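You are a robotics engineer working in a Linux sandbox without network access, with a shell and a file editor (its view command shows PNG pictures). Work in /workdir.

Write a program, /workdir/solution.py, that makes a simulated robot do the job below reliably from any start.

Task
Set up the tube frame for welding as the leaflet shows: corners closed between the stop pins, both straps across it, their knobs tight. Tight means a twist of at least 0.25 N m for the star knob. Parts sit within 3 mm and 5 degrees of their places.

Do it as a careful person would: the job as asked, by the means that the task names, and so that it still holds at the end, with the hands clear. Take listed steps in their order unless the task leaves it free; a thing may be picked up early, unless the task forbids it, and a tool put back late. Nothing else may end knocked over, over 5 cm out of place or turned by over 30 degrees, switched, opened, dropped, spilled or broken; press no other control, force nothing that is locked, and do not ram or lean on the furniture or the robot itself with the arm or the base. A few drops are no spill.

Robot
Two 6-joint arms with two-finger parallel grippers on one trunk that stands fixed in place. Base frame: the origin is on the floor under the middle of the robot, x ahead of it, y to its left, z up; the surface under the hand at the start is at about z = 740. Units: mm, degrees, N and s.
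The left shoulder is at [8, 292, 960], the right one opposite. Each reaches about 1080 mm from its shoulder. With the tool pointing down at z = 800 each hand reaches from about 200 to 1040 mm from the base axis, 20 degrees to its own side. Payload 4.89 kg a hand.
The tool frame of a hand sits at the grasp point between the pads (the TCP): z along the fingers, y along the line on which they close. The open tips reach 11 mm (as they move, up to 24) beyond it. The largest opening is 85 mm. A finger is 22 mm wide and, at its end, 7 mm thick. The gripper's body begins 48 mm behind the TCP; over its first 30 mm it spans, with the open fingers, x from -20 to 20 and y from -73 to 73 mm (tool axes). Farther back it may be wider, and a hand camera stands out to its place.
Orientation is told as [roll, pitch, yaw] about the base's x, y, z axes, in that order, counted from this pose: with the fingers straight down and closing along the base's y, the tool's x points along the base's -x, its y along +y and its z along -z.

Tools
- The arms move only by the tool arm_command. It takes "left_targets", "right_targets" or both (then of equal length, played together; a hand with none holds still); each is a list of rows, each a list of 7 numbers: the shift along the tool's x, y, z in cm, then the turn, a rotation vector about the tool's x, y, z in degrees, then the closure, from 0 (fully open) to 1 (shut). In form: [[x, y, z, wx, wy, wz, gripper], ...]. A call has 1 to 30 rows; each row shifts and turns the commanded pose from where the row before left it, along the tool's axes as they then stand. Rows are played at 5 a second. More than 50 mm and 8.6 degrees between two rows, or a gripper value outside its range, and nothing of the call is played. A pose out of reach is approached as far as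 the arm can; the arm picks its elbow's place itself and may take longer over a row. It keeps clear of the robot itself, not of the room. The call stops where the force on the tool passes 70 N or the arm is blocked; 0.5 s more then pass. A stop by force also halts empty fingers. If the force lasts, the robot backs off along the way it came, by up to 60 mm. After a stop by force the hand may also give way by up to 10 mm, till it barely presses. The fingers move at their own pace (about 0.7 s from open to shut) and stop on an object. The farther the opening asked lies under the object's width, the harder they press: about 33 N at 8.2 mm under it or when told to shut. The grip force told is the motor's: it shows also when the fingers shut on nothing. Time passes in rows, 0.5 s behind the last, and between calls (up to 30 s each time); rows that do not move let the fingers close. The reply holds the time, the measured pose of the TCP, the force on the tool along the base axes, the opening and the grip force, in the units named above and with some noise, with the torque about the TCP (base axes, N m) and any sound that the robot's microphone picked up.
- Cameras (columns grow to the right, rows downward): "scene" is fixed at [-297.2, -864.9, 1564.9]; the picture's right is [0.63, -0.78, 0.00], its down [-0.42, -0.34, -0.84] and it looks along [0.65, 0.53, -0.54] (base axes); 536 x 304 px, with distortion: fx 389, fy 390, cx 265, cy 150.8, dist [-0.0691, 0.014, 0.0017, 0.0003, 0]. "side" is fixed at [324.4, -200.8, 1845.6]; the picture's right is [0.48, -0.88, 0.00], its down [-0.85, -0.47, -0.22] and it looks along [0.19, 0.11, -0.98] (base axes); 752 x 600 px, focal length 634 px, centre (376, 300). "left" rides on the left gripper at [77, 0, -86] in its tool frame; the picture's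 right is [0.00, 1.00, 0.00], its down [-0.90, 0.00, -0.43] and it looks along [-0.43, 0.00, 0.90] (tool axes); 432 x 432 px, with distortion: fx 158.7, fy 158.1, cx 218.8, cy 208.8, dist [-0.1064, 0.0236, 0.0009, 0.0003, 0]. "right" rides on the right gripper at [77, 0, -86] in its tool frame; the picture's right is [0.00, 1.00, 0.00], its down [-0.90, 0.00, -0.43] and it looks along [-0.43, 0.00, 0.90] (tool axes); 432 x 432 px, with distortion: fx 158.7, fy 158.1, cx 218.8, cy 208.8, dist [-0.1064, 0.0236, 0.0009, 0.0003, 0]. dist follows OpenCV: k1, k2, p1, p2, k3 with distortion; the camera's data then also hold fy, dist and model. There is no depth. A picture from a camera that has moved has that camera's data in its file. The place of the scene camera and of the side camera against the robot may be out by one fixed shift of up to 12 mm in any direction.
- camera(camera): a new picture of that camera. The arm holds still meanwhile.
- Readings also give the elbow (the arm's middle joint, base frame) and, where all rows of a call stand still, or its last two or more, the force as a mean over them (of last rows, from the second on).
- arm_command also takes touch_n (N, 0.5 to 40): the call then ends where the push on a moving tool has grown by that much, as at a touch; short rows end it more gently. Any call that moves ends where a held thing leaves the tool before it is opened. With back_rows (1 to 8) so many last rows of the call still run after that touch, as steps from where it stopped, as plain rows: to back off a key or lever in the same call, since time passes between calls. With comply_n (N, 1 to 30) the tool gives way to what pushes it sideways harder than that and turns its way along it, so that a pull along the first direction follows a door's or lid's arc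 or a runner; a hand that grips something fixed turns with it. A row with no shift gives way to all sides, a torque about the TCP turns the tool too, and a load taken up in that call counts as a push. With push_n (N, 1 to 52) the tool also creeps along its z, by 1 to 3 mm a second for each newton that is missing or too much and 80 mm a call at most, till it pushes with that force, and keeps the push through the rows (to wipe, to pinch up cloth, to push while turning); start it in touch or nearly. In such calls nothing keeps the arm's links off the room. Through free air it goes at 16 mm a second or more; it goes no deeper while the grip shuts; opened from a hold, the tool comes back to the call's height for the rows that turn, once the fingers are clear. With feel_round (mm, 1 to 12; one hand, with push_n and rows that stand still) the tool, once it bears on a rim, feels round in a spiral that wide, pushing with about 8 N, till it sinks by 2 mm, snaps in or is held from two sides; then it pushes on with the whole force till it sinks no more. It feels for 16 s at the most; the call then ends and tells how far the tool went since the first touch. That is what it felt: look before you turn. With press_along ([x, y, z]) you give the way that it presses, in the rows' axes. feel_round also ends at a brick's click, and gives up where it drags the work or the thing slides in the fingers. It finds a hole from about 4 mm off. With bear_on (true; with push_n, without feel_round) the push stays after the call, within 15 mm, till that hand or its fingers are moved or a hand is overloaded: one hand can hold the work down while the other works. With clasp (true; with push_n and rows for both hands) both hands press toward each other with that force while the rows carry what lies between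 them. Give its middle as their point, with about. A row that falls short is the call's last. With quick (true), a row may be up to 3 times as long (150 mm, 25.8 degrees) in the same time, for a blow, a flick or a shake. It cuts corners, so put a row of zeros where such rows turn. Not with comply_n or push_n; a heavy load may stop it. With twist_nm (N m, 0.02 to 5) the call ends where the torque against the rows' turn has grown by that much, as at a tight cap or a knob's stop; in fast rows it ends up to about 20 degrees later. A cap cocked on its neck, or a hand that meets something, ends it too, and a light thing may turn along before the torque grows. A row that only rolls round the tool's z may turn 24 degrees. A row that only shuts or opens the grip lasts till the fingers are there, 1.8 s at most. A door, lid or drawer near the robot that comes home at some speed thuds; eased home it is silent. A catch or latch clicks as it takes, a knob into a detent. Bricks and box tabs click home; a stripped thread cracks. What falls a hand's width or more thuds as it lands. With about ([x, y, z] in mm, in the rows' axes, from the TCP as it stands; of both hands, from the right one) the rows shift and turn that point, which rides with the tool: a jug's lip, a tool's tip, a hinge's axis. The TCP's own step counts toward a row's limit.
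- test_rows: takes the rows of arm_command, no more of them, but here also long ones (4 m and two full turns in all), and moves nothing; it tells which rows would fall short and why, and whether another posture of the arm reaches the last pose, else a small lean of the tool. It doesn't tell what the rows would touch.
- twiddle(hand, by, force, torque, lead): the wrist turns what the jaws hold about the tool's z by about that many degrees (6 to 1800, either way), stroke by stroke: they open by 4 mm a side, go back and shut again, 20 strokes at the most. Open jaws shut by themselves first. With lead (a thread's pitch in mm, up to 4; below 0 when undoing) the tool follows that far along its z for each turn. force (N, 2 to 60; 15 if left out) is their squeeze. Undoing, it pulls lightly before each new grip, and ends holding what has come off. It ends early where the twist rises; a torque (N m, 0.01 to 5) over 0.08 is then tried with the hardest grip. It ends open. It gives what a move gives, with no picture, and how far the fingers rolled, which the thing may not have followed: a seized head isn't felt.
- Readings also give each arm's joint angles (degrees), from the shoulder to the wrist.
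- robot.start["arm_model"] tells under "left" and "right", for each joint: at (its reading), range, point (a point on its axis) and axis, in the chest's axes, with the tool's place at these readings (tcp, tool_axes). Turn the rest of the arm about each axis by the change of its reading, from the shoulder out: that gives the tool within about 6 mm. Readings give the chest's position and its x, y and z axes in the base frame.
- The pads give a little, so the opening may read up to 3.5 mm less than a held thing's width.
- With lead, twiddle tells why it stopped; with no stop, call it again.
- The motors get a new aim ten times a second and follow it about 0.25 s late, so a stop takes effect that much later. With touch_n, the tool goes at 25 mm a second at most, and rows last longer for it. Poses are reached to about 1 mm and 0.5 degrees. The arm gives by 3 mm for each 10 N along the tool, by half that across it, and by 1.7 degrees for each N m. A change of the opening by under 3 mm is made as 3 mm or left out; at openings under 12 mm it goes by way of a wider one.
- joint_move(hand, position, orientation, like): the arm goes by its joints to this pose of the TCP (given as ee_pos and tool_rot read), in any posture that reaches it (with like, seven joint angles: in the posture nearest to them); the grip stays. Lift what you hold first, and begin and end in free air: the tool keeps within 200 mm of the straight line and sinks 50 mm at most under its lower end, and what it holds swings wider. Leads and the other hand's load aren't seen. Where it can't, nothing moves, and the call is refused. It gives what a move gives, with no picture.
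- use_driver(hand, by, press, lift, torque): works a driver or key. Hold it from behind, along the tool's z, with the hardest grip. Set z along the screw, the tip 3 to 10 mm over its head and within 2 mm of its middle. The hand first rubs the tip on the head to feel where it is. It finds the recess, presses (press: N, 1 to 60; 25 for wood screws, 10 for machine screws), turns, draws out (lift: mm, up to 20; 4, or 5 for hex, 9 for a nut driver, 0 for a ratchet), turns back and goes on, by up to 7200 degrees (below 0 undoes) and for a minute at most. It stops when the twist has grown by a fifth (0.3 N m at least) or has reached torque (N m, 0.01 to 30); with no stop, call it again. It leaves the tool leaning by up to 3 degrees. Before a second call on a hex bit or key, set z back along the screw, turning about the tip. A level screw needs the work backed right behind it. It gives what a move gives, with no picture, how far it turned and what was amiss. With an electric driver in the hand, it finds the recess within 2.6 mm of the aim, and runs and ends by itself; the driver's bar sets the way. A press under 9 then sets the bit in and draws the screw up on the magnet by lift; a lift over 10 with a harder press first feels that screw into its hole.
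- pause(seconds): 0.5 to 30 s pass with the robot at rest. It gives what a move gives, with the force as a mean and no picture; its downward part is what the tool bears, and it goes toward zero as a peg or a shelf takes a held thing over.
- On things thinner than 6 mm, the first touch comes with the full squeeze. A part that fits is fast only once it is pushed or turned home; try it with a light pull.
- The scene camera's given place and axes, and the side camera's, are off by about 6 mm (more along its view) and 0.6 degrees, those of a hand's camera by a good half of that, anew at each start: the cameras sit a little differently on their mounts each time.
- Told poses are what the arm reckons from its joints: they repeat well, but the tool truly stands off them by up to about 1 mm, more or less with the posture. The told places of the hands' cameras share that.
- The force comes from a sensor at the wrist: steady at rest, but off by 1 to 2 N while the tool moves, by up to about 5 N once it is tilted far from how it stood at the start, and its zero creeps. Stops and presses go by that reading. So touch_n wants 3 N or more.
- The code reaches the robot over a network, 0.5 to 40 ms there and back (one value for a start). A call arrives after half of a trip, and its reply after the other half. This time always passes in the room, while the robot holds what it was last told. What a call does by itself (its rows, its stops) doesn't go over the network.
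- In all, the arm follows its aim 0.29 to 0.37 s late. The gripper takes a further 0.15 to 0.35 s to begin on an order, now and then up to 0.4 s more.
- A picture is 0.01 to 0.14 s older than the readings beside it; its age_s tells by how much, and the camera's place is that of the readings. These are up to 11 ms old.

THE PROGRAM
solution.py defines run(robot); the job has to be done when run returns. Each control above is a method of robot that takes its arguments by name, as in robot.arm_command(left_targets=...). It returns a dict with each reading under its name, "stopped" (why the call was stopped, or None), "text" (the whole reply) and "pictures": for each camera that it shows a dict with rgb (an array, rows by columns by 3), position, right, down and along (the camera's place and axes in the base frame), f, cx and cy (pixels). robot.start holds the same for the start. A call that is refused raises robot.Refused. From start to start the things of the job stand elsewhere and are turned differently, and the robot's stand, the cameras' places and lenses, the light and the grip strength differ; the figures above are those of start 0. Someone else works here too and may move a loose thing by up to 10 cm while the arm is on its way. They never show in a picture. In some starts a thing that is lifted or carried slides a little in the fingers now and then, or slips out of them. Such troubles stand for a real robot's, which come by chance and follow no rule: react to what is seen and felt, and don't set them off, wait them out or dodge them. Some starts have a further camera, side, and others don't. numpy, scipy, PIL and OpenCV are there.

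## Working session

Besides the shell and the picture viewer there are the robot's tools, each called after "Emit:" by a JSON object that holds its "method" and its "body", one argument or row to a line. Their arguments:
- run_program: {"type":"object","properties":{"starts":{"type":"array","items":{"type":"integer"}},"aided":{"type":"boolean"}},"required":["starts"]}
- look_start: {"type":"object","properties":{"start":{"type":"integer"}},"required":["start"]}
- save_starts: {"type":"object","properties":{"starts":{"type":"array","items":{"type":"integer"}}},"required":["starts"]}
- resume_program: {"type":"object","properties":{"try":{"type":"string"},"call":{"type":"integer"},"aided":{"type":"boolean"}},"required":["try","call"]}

Start 0 reads:
time_s: 0.0
left_ee_pos: [555.6, 73.1, 1093.8]
left_tool_rot: [0.0, 0.0, 0.0]
left_contact_force: [0.0, 0.0, 0.0]
left_wrist_torque: [0.0, 0.0, 0.0]
left_opening: 85.1
left_finger_force: 0.0
left_joint angles: [22.2, 13.6, 0.0, 81.9, 95.4, 90.0, 22.1]
left_elbow: [150.0, 376.0, 1372.9]
right_ee_pos: [580.0, -442.6, 1012.2]
right_tool_rot: [0.0, 0.0, 0.0]
right_contact_force: [0.0, 0.0, 0.0]
right_wrist_torque: [0.0, 0.0, 0.0]
right_opening: 85.1
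right_finger_force: 0.1
right_joint angles: [-17.4, 4.4, 0.0, 104.9, 109.3, 90.0, -17.4]
right_elbow: [92.9, -423.0, 1384.0]
chest position: [0.1, 0.0, 959.9]
chest axes: [[1.0, 0.0, 0.0], [0.0, 1.0, 0.0], [0.0, 0.0, 1.0]]
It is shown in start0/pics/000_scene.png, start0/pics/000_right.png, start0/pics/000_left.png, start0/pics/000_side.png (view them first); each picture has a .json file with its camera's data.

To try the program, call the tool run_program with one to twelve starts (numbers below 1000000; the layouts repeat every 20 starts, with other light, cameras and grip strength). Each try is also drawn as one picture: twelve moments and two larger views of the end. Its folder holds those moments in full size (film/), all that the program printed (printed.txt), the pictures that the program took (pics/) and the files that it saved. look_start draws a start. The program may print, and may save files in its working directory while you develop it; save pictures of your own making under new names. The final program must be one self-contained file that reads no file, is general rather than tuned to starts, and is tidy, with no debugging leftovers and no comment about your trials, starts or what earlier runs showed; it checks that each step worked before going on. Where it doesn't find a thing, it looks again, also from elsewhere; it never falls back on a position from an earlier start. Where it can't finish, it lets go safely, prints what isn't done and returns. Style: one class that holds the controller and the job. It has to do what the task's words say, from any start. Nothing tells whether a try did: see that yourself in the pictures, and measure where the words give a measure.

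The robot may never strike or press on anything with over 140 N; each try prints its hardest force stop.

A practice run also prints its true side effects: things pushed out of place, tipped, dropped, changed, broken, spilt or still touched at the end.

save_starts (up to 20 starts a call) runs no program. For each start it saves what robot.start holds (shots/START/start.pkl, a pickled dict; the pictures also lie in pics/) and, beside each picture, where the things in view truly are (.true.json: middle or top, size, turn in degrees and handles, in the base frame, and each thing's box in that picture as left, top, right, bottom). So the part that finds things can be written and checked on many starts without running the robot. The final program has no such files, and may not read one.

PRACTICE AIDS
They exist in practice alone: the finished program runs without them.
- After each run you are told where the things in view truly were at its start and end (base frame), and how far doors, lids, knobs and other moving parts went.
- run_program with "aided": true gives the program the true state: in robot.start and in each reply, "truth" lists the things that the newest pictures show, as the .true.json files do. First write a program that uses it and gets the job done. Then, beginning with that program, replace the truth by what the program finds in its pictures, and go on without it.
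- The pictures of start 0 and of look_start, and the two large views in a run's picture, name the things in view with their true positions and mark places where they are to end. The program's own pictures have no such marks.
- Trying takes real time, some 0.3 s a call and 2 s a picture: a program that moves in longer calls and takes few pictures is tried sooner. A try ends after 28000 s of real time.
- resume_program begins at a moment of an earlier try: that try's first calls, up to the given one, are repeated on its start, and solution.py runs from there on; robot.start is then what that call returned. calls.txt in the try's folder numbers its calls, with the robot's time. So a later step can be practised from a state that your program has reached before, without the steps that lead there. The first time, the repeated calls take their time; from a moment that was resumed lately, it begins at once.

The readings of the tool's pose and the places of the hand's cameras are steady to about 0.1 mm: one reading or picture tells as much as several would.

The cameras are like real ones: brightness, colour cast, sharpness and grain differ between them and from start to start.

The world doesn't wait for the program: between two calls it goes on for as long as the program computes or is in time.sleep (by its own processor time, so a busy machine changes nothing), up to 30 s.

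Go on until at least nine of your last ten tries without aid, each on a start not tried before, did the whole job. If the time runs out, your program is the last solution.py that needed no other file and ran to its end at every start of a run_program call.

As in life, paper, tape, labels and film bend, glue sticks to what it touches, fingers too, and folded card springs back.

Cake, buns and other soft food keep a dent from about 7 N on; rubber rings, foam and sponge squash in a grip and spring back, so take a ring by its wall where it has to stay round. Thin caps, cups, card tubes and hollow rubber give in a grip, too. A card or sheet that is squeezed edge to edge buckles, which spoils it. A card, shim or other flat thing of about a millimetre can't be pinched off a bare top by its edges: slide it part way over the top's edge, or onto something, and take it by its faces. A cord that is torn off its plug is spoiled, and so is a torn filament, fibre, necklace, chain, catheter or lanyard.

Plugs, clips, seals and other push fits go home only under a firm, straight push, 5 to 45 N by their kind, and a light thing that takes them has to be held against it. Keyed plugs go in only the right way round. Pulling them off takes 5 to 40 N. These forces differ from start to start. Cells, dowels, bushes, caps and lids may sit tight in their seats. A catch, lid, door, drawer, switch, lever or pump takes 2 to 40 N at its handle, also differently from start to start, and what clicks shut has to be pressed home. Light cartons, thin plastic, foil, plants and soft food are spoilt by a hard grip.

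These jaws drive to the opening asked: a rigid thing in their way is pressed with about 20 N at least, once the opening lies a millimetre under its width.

```bash
cd /workdir; ls -laR . | head -50; cat start0/pics/*.json; nproc; python3 -c "import cv2, numpy, scipy; print(cv2.__version__, numpy.__version__, scipy.__version__)"
```

```text
.:
total 16
drwxr-xr-x  4 agent agent 4096 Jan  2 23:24 .
drwxr-xr-x 22 root  root  4096 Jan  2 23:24 ..
drwxr-xr-x  2 agent agent 4096 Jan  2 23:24 pics
drwxr-xr-x  3 agent agent 4096 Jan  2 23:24 start0

./pics:
total 8
drwxr-xr-x 2 agent agent 4096 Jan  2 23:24 .
drwxr-xr-x 4 agent agent 4096 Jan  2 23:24 ..

./start0:
total 12
drwxr-xr-x 3 agent agent 4096 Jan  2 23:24 .
drwxr-xr-x 4 agent agent 4096 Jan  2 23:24 ..
drwxr-xr-x 2 agent agent 4096 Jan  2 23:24 pics

./start0/pics:
total 1536
drwxr-xr-x 2 agent agent   4096 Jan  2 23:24 .
drwxr-xr-x 3 agent agent   4096 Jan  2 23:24 ..
-rw-r--r-- 1 agent agent    270 Jan  1  1970 000_left.json
-rw-r--r-- 1 agent agent 284831 Jan  1  1970 000_left.png
-rw-r--r-- 1 agent agent    270 Jan  1  1970 000_right.json
-rw-r--r-- 1 agent agent 301528 Jan  1  1970 000_right.png
-rw-r--r-- 1 agent agent    274 Jan  1  1970 000_scene.json
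-rw-r--r-- 1 agent agent 266714 Jan  1  1970 000_scene.png
-rw-r--r-- 1 agent agent    196 Jan  1  1970 000_side.json
-rw-r--r-- 1 agent agent 686329 Jan  1  1970 000_side.png
{"position": [477.9, 72.5, 1181.1], "right": [0.001, 1.0, -0.0006], "down": [0.9023, -0.0007, 0.4312], "along": [0.4312, -0.0009, -0.9023], "f": 158.7, "cx": 218.8, "cy": 208.8, "fy": 158.1, "dist": [-0.1064, 0.0236, 0.0009, 0.0003, 0], "model": "radial", "age_s": 0.03}{"position": [503.5, -443.8, 1098.1], "right": [0.0, 1.0, -0.0003], "down": [0.9017, 0.0001, 0.4324], "along": [0.4324, -0.0003, -0.9017], "f": 158.7, "cx": 218.8, "cy": 208.8, "fy": 158.1, "dist": [-0.1064, 0.0236, 0.0009, 0.0003, 0], "model": "radial", "age_s": 0.042}{"position": [-297.2, -864.9, 1564.9], "right": [0.6261, -0.7798, 0.0], "down": [-0.4241, -0.3405, -0.8391], "along": [0.6544, 0.5254, -0.5439], "f": 389.0, "cx": 265.0, "cy": 150.8, "fy": 390.0, "dist": [-0.0691, 0.014, 0.0017, 0.0003, 0], "model": "radial", "age_s": 0.08}{"position": [324.4, -200.8, 1845.6], "right": [0.4834, -0.8754, 0.0], "down": [-0.8543, -0.4717, -0.2182], "along": [0.191, 0.1055, -0.9759], "f": 634.1, "cx": 376.0, "cy": 300.0, "age_s": 0.084}2
4.12.0 2.3.5 1.16.1
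```

View /workdir/start0/pics/000_scene.png

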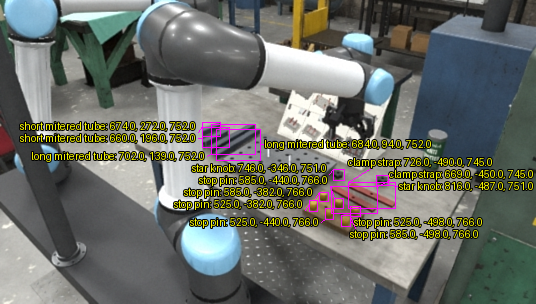

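View /workdir/start0/pics/000_side.png

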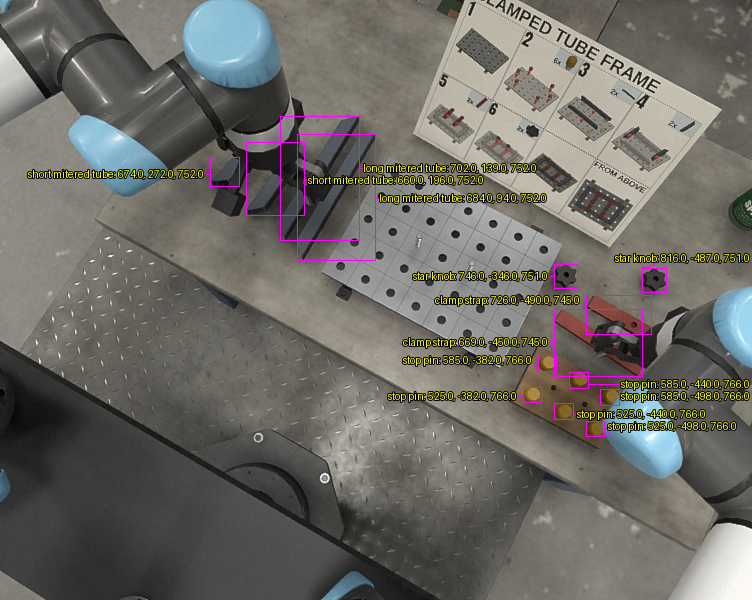

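View /workdir/start0/pics/000_left.png

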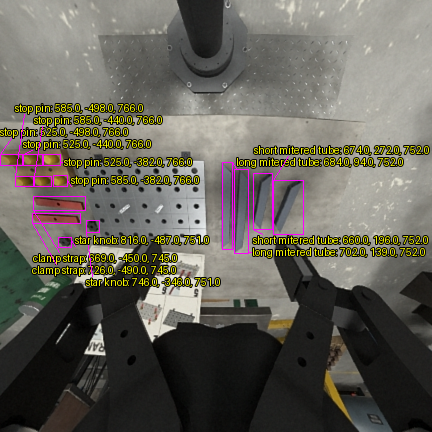

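View /workdir/start0/pics/000_right.png

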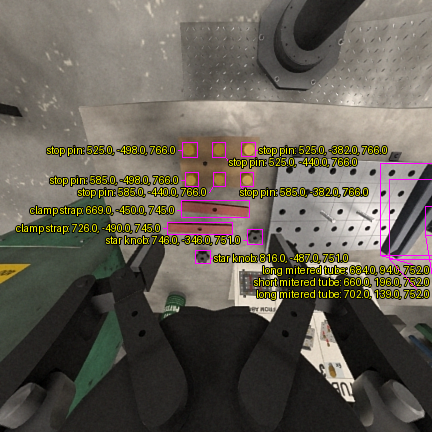

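Emit:
{"method": "save_starts", "body": {
  "starts": [0,1,2,3,4,5,6,7,8,9,10,11,12,13,14,15,16,17,18,19]
}}

```text
shots/0: start.pkl, pics/000_scene.true.json, pics/000_right.true.json, pics/000_left.true.json, pics/000_side.true.json
shots/1: start.pkl, pics/000_scene.true.json, pics/000_right.true.json, pics/000_left.true.json, pics/000_side.true.json
shots/2: start.pkl, pics/000_scene.true.json, pics/000_right.true.json, pics/000_left.true.json, pics/000_side.true.json
shots/3: start.pkl, pics/000_scene.true.json, pics/000_right.true.json, pics/000_left.true.json, pics/000_side.true.json
shots/4: start.pkl, pics/000_scene.true.json, pics/000_right.true.json, pics/000_left.true.json, pics/000_side.true.json
shots/5: start.pkl, pics/000_scene.true.json, pics/000_right.true.json, pics/000_left.true.json, pics/000_side.true.json
shots/6: start.pkl, pics/000_scene.true.json, pics/000_right.true.json, pics/000_left.true.json, pics/000_side.true.json
shots/7: start.pkl, pics/000_scene.true.json, pics/000_right.true.json, pics/000_left.true.json, pics/000_side.true.json
shots/8: start.pkl, pics/000_scene.true.json, pics/000_right.true.json, pics/000_left.true.json, pics/000_side.true.json
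shots/9: start.pkl, pics/000_scene.true.json, pics/000_right.true.json, pics/000_left.true.json, pics/000_side.true.json
shots/10: start.pkl, pics/000_scene.true.json, pics/000_right.true.json, pics/000_left.true.json, pics/000_side.true.json
shots/11: start.pkl, pics/000_scene.true.json, pics/000_right.true.json, pics/000_left.true.json, pics/000_side.true.json
shots/12: start.pkl, pics/000_scene.true.json, pics/000_right.true.json, pics/000_left.true.json, pics/000_side.true.json
shots/13: start.pkl, pics/000_scene.true.json, pics/000_right.true.json, pics/000_left.true.json, pics/000_side.true.json
shots/14: start.pkl, pics/000_scene.true.json, pics/000_right.true.json, pics/000_left.true.json, pics/000_side.true.json
shots/15: start.pkl, pics/000_scene.true.json, pics/000_right.true.json, pics/000_left.true.json, pics/000_side.true.json
shots/16: start.pkl, pics/000_scene.true.json, pics/000_right.true.json, pics/000_left.true.json, pics/000_side.true.json
shots/17: start.pkl, pics/000_scene.true.json, pics/000_right.true.json, pics/000_left.true.json, pics/000_side.true.json
shots/18: start.pkl, pics/000_scene.true.json, pics/000_right.true.json, pics/000_left.true.json, pics/000_side.true.json
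shots/19: start.pkl, pics/000_scene.true.json, pics/000_right.true.json, pics/000_left.true.json, pics/000_side.true.json
```

```bash
cd /workdir; ls shots/0/pics; cat shots/0/pics/000_side.true.json; echo; python3 -c "
import pickle
d=pickle.load(open('shots/0/start.pkl','rb'))
for k,v in d.items():
    if k=='pictures':
        for c,p in v.items(): print(c,{a:(b.shape if hasattr(b,'shape') else b) for a,b in p.items()})
    else: print(k,':',v)
"
```

```text
000_left.json
000_left.png
000_left.true.json
000_right.json
000_right.png
000_right.true.json
000_scene.json
000_scene.png
000_scene.true.json
000_side.json
000_side.png
000_side.true.json
{"time_s": 0.0, "things": [{"name": "stop pin", "centre": [525.0, -382.0, 766.0], "size": [25.0, 25.0, 41.0], "yaw": -90.0, "tilt": 0, "foot_top_z": [745.0, 786.0], "box": [523, 387, 541, 402]}, {"name": "stop pin", "centre": [525.0, -440.0, 766.0], "size": [25.0, 25.0, 41.0], "yaw": -90.0, "tilt": 0, "foot_top_z": [745.0, 786.0], "box": [554, 403, 573, 419]}, {"name": "stop pin", "centre": [525.0, -498.0, 766.0], "size": [25.0, 25.0, 41.0], "yaw": -90.0, "tilt": 0, "foot_top_z": [745.0, 786.0], "box": [586, 421, 604, 436]}, {"name": "stop pin", "centre": [585.0, -382.0, 766.0], "size": [25.0, 25.0, 41.0], "yaw": -90.0, "tilt": 0, "foot_top_z": [745.0, 786.0], "box": [538, 355, 556, 371]}, {"name": "stop pin", "centre": [585.0, -440.0, 766.0], "size": [25.0, 25.0, 41.0], "yaw": -90.0, "tilt": 0, "foot_top_z": [745.0, 786.0], "box": [569, 372, 588, 388]}, {"name": "stop pin", "centre": [585.0, -498.0, 766.0], "size": [25.0, 25.0, 41.0], "yaw": -90.0, "tilt": 0, "foot_top_z": [745.0, 786.0], "box": [600, 389, 619, 405]}, {"name": "long mitered tube", "centre": [684.0, 94.0, 752.0], "size": [273.0, 25.0, 25.0], "yaw": 0.0, "tilt":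 0, "foot_top_z": [740.0, 765.0], "box": [297, 134, 375, 260]}, {"name": "short mitered tube", "centre": [660.0, 196.0, 752.0], "size": [173.0, 25.0, 25.0], "yaw": 176.0, "tilt": 0, "foot_top_z": [740.0, 765.0], "box": [246, 142, 304, 215]}, {"name": "long mitered tube", "centre": [702.0, 139.0, 752.0], "size": [273.0, 25.0, 25.0], "yaw": 0.0, "tilt": 0, "foot_top_z": [740.0, 765.0], "box": [280, 116, 359, 240]}, {"name": "short mitered tube", "centre": [674.0, 272.0, 752.0], "size": [173.0, 25.0, 25.0], "yaw": 168.0, "tilt": 0, "foot_top_z": [740.0, 765.0], "box": [210, 157, 239, 186]}, {"name": "clamp strap", "centre": [669.0, -450.0, 745.0], "size": [168.0, 26.0, 10.0], "yaw": -96.0, "tilt": 0, "foot_top_z": [740.0, 750.0], "box": [554, 309, 642, 376]}, {"name": "clamp strap", "centre": [726.0, -490.0, 745.0], "size": [168.0, 26.0, 10.0], "yaw": -92.0, "tilt": 0, "foot_top_z": [740.0, 750.0], "box": [586, 295, 651, 334]}, {"name": "star knob", "centre": [746.0, -346.0, 751.0], "size": [41.0, 37.0, 23.0], "yaw": -96.0, "tilt": 0, "foot_top_z": [740.0, 763.0], "box": [554, 264, 577, 288]}, {"name": "star knob", "centre": [816.0, -487.0, 751.0], "size": [41.0, 37.0, 23.0], "yaw": -93.0, "tilt": 0, "foot_top_z": [740.0, 763.0], "box": [642, 268, 666, 292]}]}
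stopped : None
text : time_s: 0.0
left_ee_pos: [555.6, 73.1, 1093.8]
left_tool_rot: [0.0, 0.0, 0.0]
left_contact_force: [0.0, 0.0, 0.0]
left_wrist_torque: [0.0, 0.0, 0.0]
left_opening: 85.1
left_finger_force: 0.0
left_joint angles: [22.2, 13.6, 0.0, 81.9, 95.4, 90.0, 22.1]
left_elbow: [150.0, 376.0, 1372.9]
right_ee_pos: [580.0, -442.6, 1012.2]
right_tool_rot: [0.0, 0.0, 0.0]
right_contact_force: [0.0, 0.0, 0.0]
right_wrist_torque: [0.0, 0.0, 0.0]
right_opening: 85.1
right_finger_force: 0.1
right_joint angles: [-17.4, 4.4, 0.0, 104.9, 109.3, 90.0, -17.4]
right_elbow: [92.9, -423.0, 1384.0]
chest position: [0.1, 0.0, 959.9]
chest axes: [[1.0, 0.0, 0.0], [0.0, 1.0, 0.0], [0.0, 0.0, 1.0]]
time_s : 0.0
left_ee_pos : [555.6, 73.1, 1093.8]
left_tool_rot : [0.0, 0.0, 0.0]
left_contact_force : [0.0, 0.0, 0.0]
left_wrist_torque : [0.0, 0.0, 0.0]
left_opening : 85.1
left_finger_force : 0.0
left_joint angles : [22.2, 13.6, 0.0, 81.9, 95.4, 90.0, 22.1]
left_elbow : [150.0, 376.0, 1372.9]
right_ee_pos : [580.0, -442.6, 1012.2]
right_tool_rot : [0.0, 0.0, 0.0]
right_contact_force : [0.0, 0.0, 0.0]
right_wrist_torque : [0.0, 0.0, 0.0]
right_opening : 85.1
right_finger_force : 0.1
right_joint angles : [-17.4, 4.4, 0.0, 104.9, 109.3, 90.0, -17.4]
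right_elbow : [92.9, -423.0, 1384.0]
chest position : [0.1, 0.0, 959.9]
chest axes : [[1.0, 0.0, 0.0], [0.0, 1.0, 0.0], [0.0, 0.0, 1.0]]
scene {'position': (3,), 'right': (3,), 'down': (3,), 'along': (3,), 'f': 389.0, 'cx': 265.0, 'cy': 150.8, 'fy': 390.0, 'dist': (5,), 'model': 'radial', 'age_s': 0.08, 'rgb': (304, 536, 3)}
right {'position': (3,), 'right': (3,), 'down': (3,), 'along': (3,), 'f': 158.7, 'cx': 218.8, 'cy': 208.8, 'fy': 158.1, 'dist': (5,), 'model': 'radial', 'age_s': 0.042, 'rgb': (432, 432, 3)}
left {'position': (3,), 'right': (3,), 'down': (3,), 'along': (3,), 'f': 158.7, 'cx': 218.8, 'cy': 208.8, 'fy': 158.1, 'dist': (5,), 'model': 'radial', 'age_s': 0.03, 'rgb': (432, 432, 3)}
side {'position': (3,), 'right': (3,), 'down': (3,), 'along': (3,), 'f': 634.1, 'cx': 376.0, 'cy': 300.0, 'age_s': 0.084, 'rgb': (600, 752, 3)}
arm_model : {'left': {'at': [22.17, 13.55, 0.0, 81.9, 95.43, 89.97, 22.15], 'range': [[-170.0, 170.0], [-95.0, 112.0], [0.0, 0.0], [2.0, 164.0], [-66.0, 273.0], [-170.0, 170.0], [-175.0, 175.0]], 'point': [[60.0, 420.0, 0.0], [7.9, 292.2, 0.0], [7.9, 292.2, 0.0], [149.6, 375.9, 413.2], [511.0, 228.7, 375.9], [463.0, 111.1, 375.9], [555.6, 73.3, 275.8]], 'axis': [[0.0, 0.0, -1.0], [0.3774, 0.9261, 0.0], [0.0, 0.0, 0.0], [0.3774, 0.9261, 0.0], [-0.3774, -0.9261, 0.0], [0.9261, -0.3774, -0.0005], [0.0007, 0.0004, 1.0]], 'slides': [False, False, False, False, False, False, False], 'tcp': [555.5, 73.2, 133.8], 'tool_axes': [[-1.0, 0.0004, 0.0007], [0.0004, 1.0, -0.0004], [-0.0007, -0.0004, -1.0]]}, 'right': {'at': [-17.42, 4.39, 0.0, 104.9, 109.33, 89.99, -17.43], 'range': [[-170.0, 170.0], [-95.0, 112.0], [0.0, 0.0], [2.0, 164.0], [-66.0, 273.0], [-170.0, 170.0], [-175.0, 175.0]], 'point': [[60.0, -420.0, 0.0], [101.3, -288.3, 0.0], [101.3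, -288.3, 0.0], [93.2, -423.1, 423.7], [446.2, -533.8, 294.2], [484.2, -412.6, 294.2], [579.7, -442.6, 194.3]], 'axis': [[0.0, 0.0, 1.0], [0.2993, 0.9541, 0.0], [0.0, 0.0, 0.0], [0.2993, 0.9541, 0.0], [-0.2993, -0.9541, 0.0], [-0.9541, 0.2993, -0.0007], [0.0007, 0.0, -1.0]], 'slides': [False, False, False, False, False, False, False], 'tcp': [579.8, -442.6, 52.3], 'tool_axes': [[-1.0, -0.0002, -0.0007], [-0.0002, 1.0, 0.0], [0.0007, 0.0, -1.0]]}}
```

```bash
cd /workdir; python3 -c "
import pickle
for s in range(20):
    d=pickle.load(open(f'shots/{s}/start.pkl','rb'))
    print(s,d['left_ee_pos'],d['right_ee_pos'],d['chest position'],d['left_tool_rot'],d['right_tool_rot'])
    for c,p in d['pictures'].items(): print('   ',c,p['rgb'].shape,p['position'],p['along'],p['f'],p['cx'],p['cy'],p.get('dist'),p.get('model'))
"
```

```text
0 [555.6, 73.1, 1093.8] [580.0, -442.6, 1012.2] [0.1, 0.0, 959.9] [0.0, 0.0, 0.0] [0.0, 0.0, 0.0]
    scene (304, 536, 3) [-297.2 -864.9 1564.9] [ 0.6544  0.5254 -0.5439] 389.0 265.0 150.8 [-0.0691  0.014   0.0017  0.0003  0.    ] radial
    right (432, 432, 3) [ 503.5 -443.8 1098.1] [ 4.324e-01 -3.000e-04 -9.017e-01] 158.7 218.8 208.8 [-0.1064  0.0236  0.0009  0.0003  0.    ] radial
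    left (432, 432, 3) [ 477.9   72.5 1181.1] [ 4.312e-01 -9.000e-04 -9.023e-01] 158.7 218.8 208.8 [-0.1064  0.0236  0.0009  0.0003  0.    ] radial
    side (600, 752, 3) [ 324.4 -200.8 1845.6] [ 0.191   0.1055 -0.9759] 634.1 376.0 300.0 None None
1 [540.2, 150.6, 1064.6] [545.6, -253.4, 1012.5] [-0.0, -0.1, 959.9] [0.0, 0.0, 0.0] [0.0, 0.0, -0.1]
    scene (304, 536, 3) [9.0000e-01 7.5910e+02 2.2898e+03] [ 0.3884 -0.4256 -0.8173] 389.0 265.0 150.8 [-0.0691  0.014   0.0017  0.0003  0.    ] radial
    right (432, 432, 3) [ 469.3 -254.5 1098.3] [ 0.4299 -0.0025 -0.9029] 158.7 218.8 208.8 [-0.1064  0.0236  0.0009  0.0003  0.    ] radial
    left (432, 432, 3) [ 462.7  149.4 1151.6] [ 0.4308 -0.0022 -0.9025] 158.7 218.8 208.8 [-0.1064  0.0236  0.0009  0.0003  0.    ] radial
    side (600, 752, 3) [ 483.7  177.4 1849.7] [ 0.1976 -0.1731 -0.9649] 648.8 376.0 300.0 None None
2 [649.7, 317.2, 1106.1] [521.8, -203.7, 1091.3] [-0.1, -0.2, 960.0] [0.0, 0.0, 0.0] [0.0, 0.0, 0.0]
    scene (304, 536, 3) [   4.1  728.3 1408.4] [ 0.5668 -0.5771 -0.588 ] 329.3 265.0 150.8 [-0.0691  0.014   0.0017  0.0003  0.    ] radial
    right (432, 432, 3) [ 445.7 -204.8 1177.2] [ 0.43    0.0016 -0.9028] 158.7 218.8 208.8 [-0.1064  0.0236  0.0009  0.0003  0.    ] radial
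    left (432, 432, 3) [ 572.1  316.2 1193.4] [ 0.4299  0.     -0.9028] 158.7 218.8 208.8 [-0.1064  0.0236  0.0009  0.0003  0.    ] radial
    side (600, 752, 3) [ 422.   206.8 1890.1] [-0.0156 -0.1151 -0.9932] 520.4 376.0 300.0 None None
3 [570.5, 174.9, 1055.4] [547.5, -266.1, 1021.4] [0.1, -0.1, 960.1] [0.1, 0.1, 0.1] [0.0, 0.0, 0.0]
    scene (304, 536, 3) [ 131.4 -808.4 1845.9] [ 0.3128  0.5847 -0.7485] 389.0 265.0 150.8 [-0.0691  0.014   0.0017  0.0003  0.    ] radial
    right (432, 432, 3) [ 471.4 -267.3 1107.3] [ 4.287e-01  5.000e-04 -9.035e-01] 158.7 218.8 208.8 [-0.1064  0.0236  0.0009  0.0003  0.    ] radial
    left (432, 432, 3) [ 493.2  174.  1142.7] [ 0.4272  0.001  -0.9041] 158.7 218.8 208.8 [-0.1064  0.0236  0.0009  0.0003  0.    ] radial
    side (600, 752, 3) [ 958.7  -33.9 2162.5] [-0.2451  0.0197 -0.9693] 824.2 376.0 300.0 None None
4 [542.6, 143.8, 1104.1] [611.3, -349.2, 1120.0] [0.1, -0.0, 960.0] [-0.1, 0.0, 0.0] [0.1, -0.1, 0.1]
    scene (304, 536, 3) [ 365.8  648.2 2011.1] [ 0.14   -0.5024 -0.8532] 374.0 265.0 150.8 [-0.0691  0.014   0.0017  0.0003  0.    ] radial
    right (432, 432, 3) [ 535.1 -350.4 1205.5] [ 0.4312  0.0012 -0.9023] 158.7 218.8 208.8 [-0.1064  0.0236  0.0009  0.0003  0.    ] radial
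    left (432, 432, 3) [ 465.   143.4 1191.2] [ 0.4299 -0.0018 -0.9029] 158.7 218.8 208.8 [-0.1064  0.0236  0.0009  0.0003  0.    ] radial
    side (600, 752, 3) [ 402.8  -57.7 1880.6] [ 0.1824  0.0279 -0.9828] 620.9 376.0 300.0 None None
5 [553.6, 87.7, 1020.2] [590.2, -356.1, 1010.3] [-0.1, -0.0, 960.0] [0.0, 0.0, 0.0] [-0.1, 0.0, 0.4]
    scene (304, 536, 3) [1019.6  561.  1464.1] [-0.5031 -0.5552 -0.6623] 289.5 265.0 150.8 [-0.0691  0.014   0.0017  0.0003  0.    ] radial
    right (432, 432, 3) [ 514.5 -357.9 1095.3] [ 4.300e-01  2.000e-04 -9.029e-01] 158.7 218.8 208.8 [-0.1064  0.0236  0.0009  0.0003  0.    ] radial
    left (432, 432, 3) [ 475.9   86.7 1107.4] [ 0.4293 -0.0011 -0.9032] 158.7 218.8 208.8 [-0.1064  0.0236  0.0009  0.0003  0.    ] radial
    side (600, 752, 3) [ 191.7  -56.7 1826.6] [ 0.3045  0.0278 -0.9521] 680.1 376.0 300.0 None None
6 [518.9, 212.8, 1047.1] [487.4, -276.7, 1092.2] [-0.1, -0.0, 960.0] [-0.1, 0.0, 0.0] [0.0, 0.0, 0.0]
    scene (304, 536, 3) [1290.5 -237.7 1549.1] [-0.636   0.2187 -0.74  ] 324.8 265.0 150.8 [-0.0691  0.014   0.0017  0.0003  0.    ] radial
    right (432, 432, 3) [ 411.4 -277.8 1177.9] [ 4.307e-01 -5.000e-04 -9.025e-01] 158.7 218.8 208.8 [-0.1064  0.0236  0.0009  0.0003  0.    ] radial
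    left (432, 432, 3) [ 441.1  212.2 1134.3] [ 0.4298 -0.0022 -0.9028] 158.7 218.8 208.8 [-0.1064  0.0236  0.0009  0.0003  0.    ] radial
    side (600, 752, 3) [3.4390e+02 2.0000e-01 1.8639e+03] [ 0.1684  0.054  -0.9842] 646.4 376.0 300.0 None None
7 [630.9, 173.4, 1039.8] [513.1, -312.4, 1116.4] [0.1, -0.0, 960.0] [0.0, 0.0, 0.0] [-0.1, 0.1, 0.2]
    scene (304, 536, 3) [ 486.8 -778.5 1430.7] [ 0.1302  0.7393 -0.6606] 305.6 265.0 150.8 [-0.0691  0.014   0.0017  0.0003  0.    ] radial
    right (432, 432, 3) [ 437.3 -313.6 1202.7] [ 0.4292  0.0013 -0.9032] 158.7 218.8 208.8 [-0.1064  0.0236  0.0009  0.0003  0.    ] radial
    left (432, 432, 3) [ 553.4  172.1 1126.8] [ 0.4319  0.0014 -0.902 ] 158.7 218.8 208.8 [-0.1064  0.0236  0.0009  0.0003  0.    ] radial
    side (600, 752, 3) [ 928.9  287.2 2189. ] [-0.2618 -0.177  -0.9488] 797.0 376.0 300.0 None None
8 [600.9, 300.8, 1057.6] [517.4, -216.5, 1048.6] [-0.2, -0.1, 960.2] [0.0, -0.1, 0.1] [0.1, 0.0, 0.0]
    scene (304, 536, 3) [ 606.7 -730.1 1472.9] [-0.0013  0.7321 -0.6812] 278.6 265.0 150.8 [-0.0691  0.014   0.0017  0.0003  0.    ] radial
    right (432, 432, 3) [ 442.7 -217.7 1131.6] [ 4.297e-01  8.000e-04 -9.030e-01] 158.7 218.8 208.8 [-0.1064  0.0236  0.0009  0.0003  0.    ] radial
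    left (432, 432, 3) [ 523.3  300.  1144.6] [ 4.299e-01 -3.000e-04 -9.028e-01] 158.7 218.8 208.8 [-0.1064  0.0236  0.0009  0.0003  0.    ] radial
    side (600, 752, 3) [ 483.2   31.2 1866.5] [ 0.1204 -0.0013 -0.9927] 659.6 376.0 300.0 None None
9 [510.0, 232.6, 1028.8] [592.1, -210.0, 1018.6] [-0.1, -0.1, 960.0] [0.0, 0.0, 0.0] [0.0, -0.1, 0.0]
    scene (304, 536, 3) [ 902.5  502.6 1719. ] [-0.3655 -0.3834 -0.8482] 291.7 265.0 150.8 [-0.0691  0.014   0.0017  0.0003  0.    ] radial
    right (432, 432, 3) [ 515.8 -211.3 1104.2] [ 4.304e-01  6.000e-04 -9.026e-01] 158.7 218.8 208.8 [-0.1064  0.0236  0.0009  0.0003  0.    ] radial
    left (432, 432, 3) [ 432.5  232.  1115.7] [ 4.297e-01  3.000e-04 -9.030e-01] 158.7 218.8 208.8 [-0.1064  0.0236  0.0009  0.0003  0.    ] radial
    side (600, 752, 3) [ 374.2  156.4 1858.1] [ 0.2072 -0.1117 -0.9719] 680.9 376.0 300.0 None None
10 [525.9, 194.2, 1104.7] [582.7, -348.1, 1107.1] [-0.1, 0.1, 959.9] [0.0, 0.0, 0.0] [0.0, -0.1, 0.0]
    scene (304, 536, 3) [1227.8  196.4 1708.2] [-0.5775 -0.1472 -0.803 ] 331.7 265.0 150.8 [-0.0691  0.014   0.0017  0.0003  0.    ] radial
    right (432, 432, 3) [ 506.7 -349.2 1193.1] [ 4.314e-01 -6.000e-04 -9.021e-01] 158.7 218.8 208.8 [-0.1064  0.0236  0.0009  0.0003  0.    ] radial
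    left (432, 432, 3) [ 448.5  193.2 1191.7] [ 4.305e-01 -8.000e-04 -9.026e-01] 158.7 218.8 208.8 [-0.1064  0.0236  0.0009  0.0003  0.    ] radial
    side (600, 752, 3) [ 384.  -195.8 1862.7] [ 0.2595  0.1242 -0.9577] 554.9 376.0 300.0 None None
11 [548.1, 116.2, 1013.8] [607.0, -452.7, 1066.2] [0.0, 0.0, 959.9] [0.0, 0.0, 0.0] [0.0, 0.0, 0.0]
    scene (304, 536, 3) [   45.8 -1030.8  1556.7] [ 0.4519  0.6755 -0.5827] 389.0 265.0 150.8 [-0.0691  0.014   0.0017  0.0003  0.    ] radial
    right (432, 432, 3) [ 530.9 -453.8 1152.1] [ 0.4313  0.001  -0.9022] 158.7 218.8 208.8 [-0.1064  0.0236  0.0009  0.0003  0.    ] radial
    left (432, 432, 3) [ 470.8  115.3 1100.8] [ 0.4309 -0.     -0.9024] 158.7 218.8 208.8 [-0.1064  0.0236  0.0009  0.0003  0.    ] radial
    side (600, 752, 3) [ 413.3   57.1 1823.7] [ 0.1224 -0.1747 -0.977 ] 495.5 376.0 300.0 None None
12 [543.5, 137.0, 1107.8] [572.2, -350.2, 1016.8] [0.1, -0.1, 959.9] [0.0, -0.1, 0.0] [-0.1, 0.1, 0.2]
    scene (304, 536, 3) [ -12.8 -938.  2238.9] [ 0.3321  0.5087 -0.7943] 389.0 265.0 150.8 [-0.0691  0.014   0.0017  0.0003  0.    ] radial
    right (432, 432, 3) [ 496.2 -351.4 1102.9] [ 0.4279  0.001  -0.9038] 158.7 218.8 208.8 [-0.1064  0.0236  0.0009  0.0003  0.    ] radial
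    left (432, 432, 3) [ 465.9  136.  1194.7] [ 4.306e-01  9.000e-04 -9.025e-01] 158.7 218.8 208.8 [-0.1064  0.0236  0.0009  0.0003  0.    ] radial
    side (600, 752, 3) [ 338.2 -105.9 1841.8] [ 0.174   0.1052 -0.9791] 583.1 376.0 300.0 None None
13 [511.0, 231.0, 1033.8] [572.7, -299.8, 1095.2] [-0.1, -0.1, 960.2] [0.0, 0.0, 0.0] [0.0, 0.1, 0.0]
    scene (304, 536, 3) [1058.7 -507.6 1445.6] [-0.5528  0.5168 -0.6537] 339.6 265.0 150.8 [-0.0691  0.014   0.0017  0.0003  0.    ] radial
    right (432, 432, 3) [ 497.  -300.8 1181.3] [ 4.277e-01  4.000e-04 -9.040e-01] 158.7 218.8 208.8 [-0.1064  0.0236  0.0009  0.0003  0.    ] radial
    left (432, 432, 3) [ 433.6  230.1 1121.1] [ 0.4293  0.     -0.9031] 158.7 218.8 208.8 [-0.1064  0.0236  0.0009  0.0003  0.    ] radial
    side (600, 752, 3) [ 220.8  -74.1 1800.5] [ 0.2599  0.1231 -0.9578] 608.4 376.0 300.0 None None
14 [610.5, 389.3, 1067.5] [608.5, -166.2, 1114.1] [-0.1, 0.0, 960.0] [0.0, 0.0, 0.0] [0.0, 0.0, 0.0]
    scene (304, 536, 3) [  73.2 -953.4 2105.7] [ 0.3201  0.6096 -0.7252] 389.0 265.0 150.8 [-0.0691  0.014   0.0017  0.0003  0.    ] radial
    right (432, 432, 3) [ 532.3 -167.3 1199.9] [ 4.289e-01  7.000e-04 -9.033e-01] 158.7 218.8 208.8 [-0.1064  0.0236  0.0009  0.0003  0.    ] radial
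    left (432, 432, 3) [ 533.1  388.4 1154.8] [ 4.289e-01 -2.000e-04 -9.033e-01] 158.7 218.8 208.8 [-0.1064  0.0236  0.0009  0.0003  0.    ] radial
    side (600, 752, 3) [ 276.2  163.5 1820.5] [ 0.3336  0.0252 -0.9424] 654.8 376.0 300.0 None None
15 [692.6, 271.7, 1034.4] [631.2, -285.6, 1086.5] [0.0, -0.1, 959.9] [0.0, 0.0, 0.0] [0.0, 0.0, 0.0]
    scene (304, 536, 3) [1243.2  119.  1625.4] [-0.622  -0.0791 -0.779 ] 329.4 265.0 150.8 [-0.0691  0.014   0.0017  0.0003  0.    ] radial
    right (432, 432, 3) [ 555.3 -287.  1172.5] [ 0.4308  0.0023 -0.9025] 158.7 218.8 208.8 [-0.1064  0.0236  0.0009  0.0003  0.    ] radial
    left (432, 432, 3) [ 615.1  270.6 1121.5] [ 0.431   0.0014 -0.9023] 158.7 218.8 208.8 [-0.1064  0.0236  0.0009  0.0003  0.    ] radial
    side (600, 752, 3) [ 304.8   83.3 1798.6] [ 0.3399 -0.0574 -0.9387] 644.6 376.0 300.0 None None
16 [510.3, 229.9, 1075.4] [640.6, -185.3, 1078.9] [-0.1, -0.0, 960.0] [0.0, 0.0, 0.0] [0.0, 0.1, -0.1]
    scene (304, 536, 3) [1271.2  140.2 1618.8] [-0.6631 -0.0116 -0.7484] 382.6 265.0 150.8 [-0.0691  0.014   0.0017  0.0003  0.    ] radial
    right (432, 432, 3) [ 564.8 -186.2 1165.3] [ 0.4294 -0.0013 -0.9031] 158.7 218.8 208.8 [-0.1064  0.0236  0.0009  0.0003  0.    ] radial
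    left (432, 432, 3) [ 433.1  229.  1162.4] [ 4.305e-01 -4.000e-04 -9.026e-01] 158.7 218.8 208.8 [-0.1064  0.0236  0.0009  0.0003  0.    ] radial
    side (600, 752, 3) [ 387.2  328.9 1844.2] [ 0.1301 -0.1839 -0.9743] 529.0 376.0 300.0 None None
17 [542.0, 143.5, 1016.8] [600.5, -240.9, 1101.4] [0.0, 0.1, 960.0] [0.0, 0.0, 0.0] [0.0, 0.0, -0.1]
    scene (304, 536, 3) [1264.7 -176.6 1634.6] [-0.5982  0.1757 -0.7819] 320.1 265.0 150.8 [-0.0691  0.014   0.0017  0.0003  0.    ] radial
    right (432, 432, 3) [ 524.5 -241.8 1187.2] [ 0.4286 -0.0013 -0.9035] 158.7 218.8 208.8 [-0.1064  0.0236  0.0009  0.0003  0.    ] radial
    left (432, 432, 3) [ 464.5  142.4 1103.9] [ 4.286e-01 -3.000e-04 -9.034e-01] 158.7 218.8 208.8 [-0.1064  0.0236  0.0009  0.0003  0.    ] radial
    side (600, 752, 3) [ 362.4  184.6 1852.2] [ 0.2262 -0.2325 -0.9459] 629.2 376.0 300.0 None None
18 [602.6, 240.8, 1026.8] [536.9, -160.5, 1100.8] [0.1, 0.1, 959.9] [0.0, 0.0, 0.0] [0.1, 0.0, 0.1]
    scene (304, 536, 3) [ 615.8 -554.2 1617.5] [ 0.0533  0.633  -0.7723] 277.6 265.0 150.8 [-0.0691  0.014   0.0017  0.0003  0.    ] radial
    right (432, 432, 3) [ 460.8 -161.9 1186.7] [ 0.4311  0.0012 -0.9023] 158.7 218.8 208.8 [-0.1064  0.0236  0.0009  0.0003  0.    ] radial
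    left (432, 432, 3) [ 524.8  239.8 1113.9] [ 4.306e-01 -8.000e-04 -9.025e-01] 158.7 218.8 208.8 [-0.1064  0.0236  0.0009  0.0003  0.    ] radial
    side (600, 752, 3) [ 356.2  346.1 1856.8] [ 0.2413 -0.2092 -0.9476] 598.7 376.0 300.0 None None
19 [534.2, 169.8, 1112.7] [583.7, -287.5, 1022.8] [-0.1, -0.1, 960.1] [0.0, 0.0, 0.0] [-0.1, 0.0, 0.1]
    scene (304, 536, 3) [ 302.9 -716.1 1970.9] [ 0.2684  0.4845 -0.8326] 371.3 265.0 150.8 [-0.0691  0.014   0.0017  0.0003  0.    ] radial
    right (432, 432, 3) [ 507.7 -288.4 1108.6] [ 4.297e-01 -3.000e-04 -9.030e-01] 158.7 218.8 208.8 [-0.1064  0.0236  0.0009  0.0003  0.    ] radial
    left (432, 432, 3) [ 456.8  169.  1199.8] [ 4.292e-01 -3.000e-04 -9.032e-01] 158.7 218.8 208.8 [-0.1064  0.0236  0.0009  0.0003  0.    ] radial
    side (600, 752, 3) [ 743.5   -4.2 1878.1] [-0.0664  0.0151 -0.9977] 664.8 376.0 300.0 None None
```

```bash
cd /workdir; mkdir -p v; python3 -c "
import pickle,cv2,numpy as np
ims=[]
for s in range(20):
    d=pickle.load(open(f'shots/{s}/start.pkl','rb'))
    im=d['pictures']['side']['rgb'][:,:,::-1].copy()
    cv2.putText(im,str(s),(10,40),0,1.2,(0,255,255),2)
    ims.append(im)
for k in range(5):
    g=ims[4*k:4*k+4]
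    cv2.imwrite(f'v/side{k}.png',np.vstack([np.hstack(g[:2]),np.hstack(g[2:])]))
"
```

```text
(no output)
```

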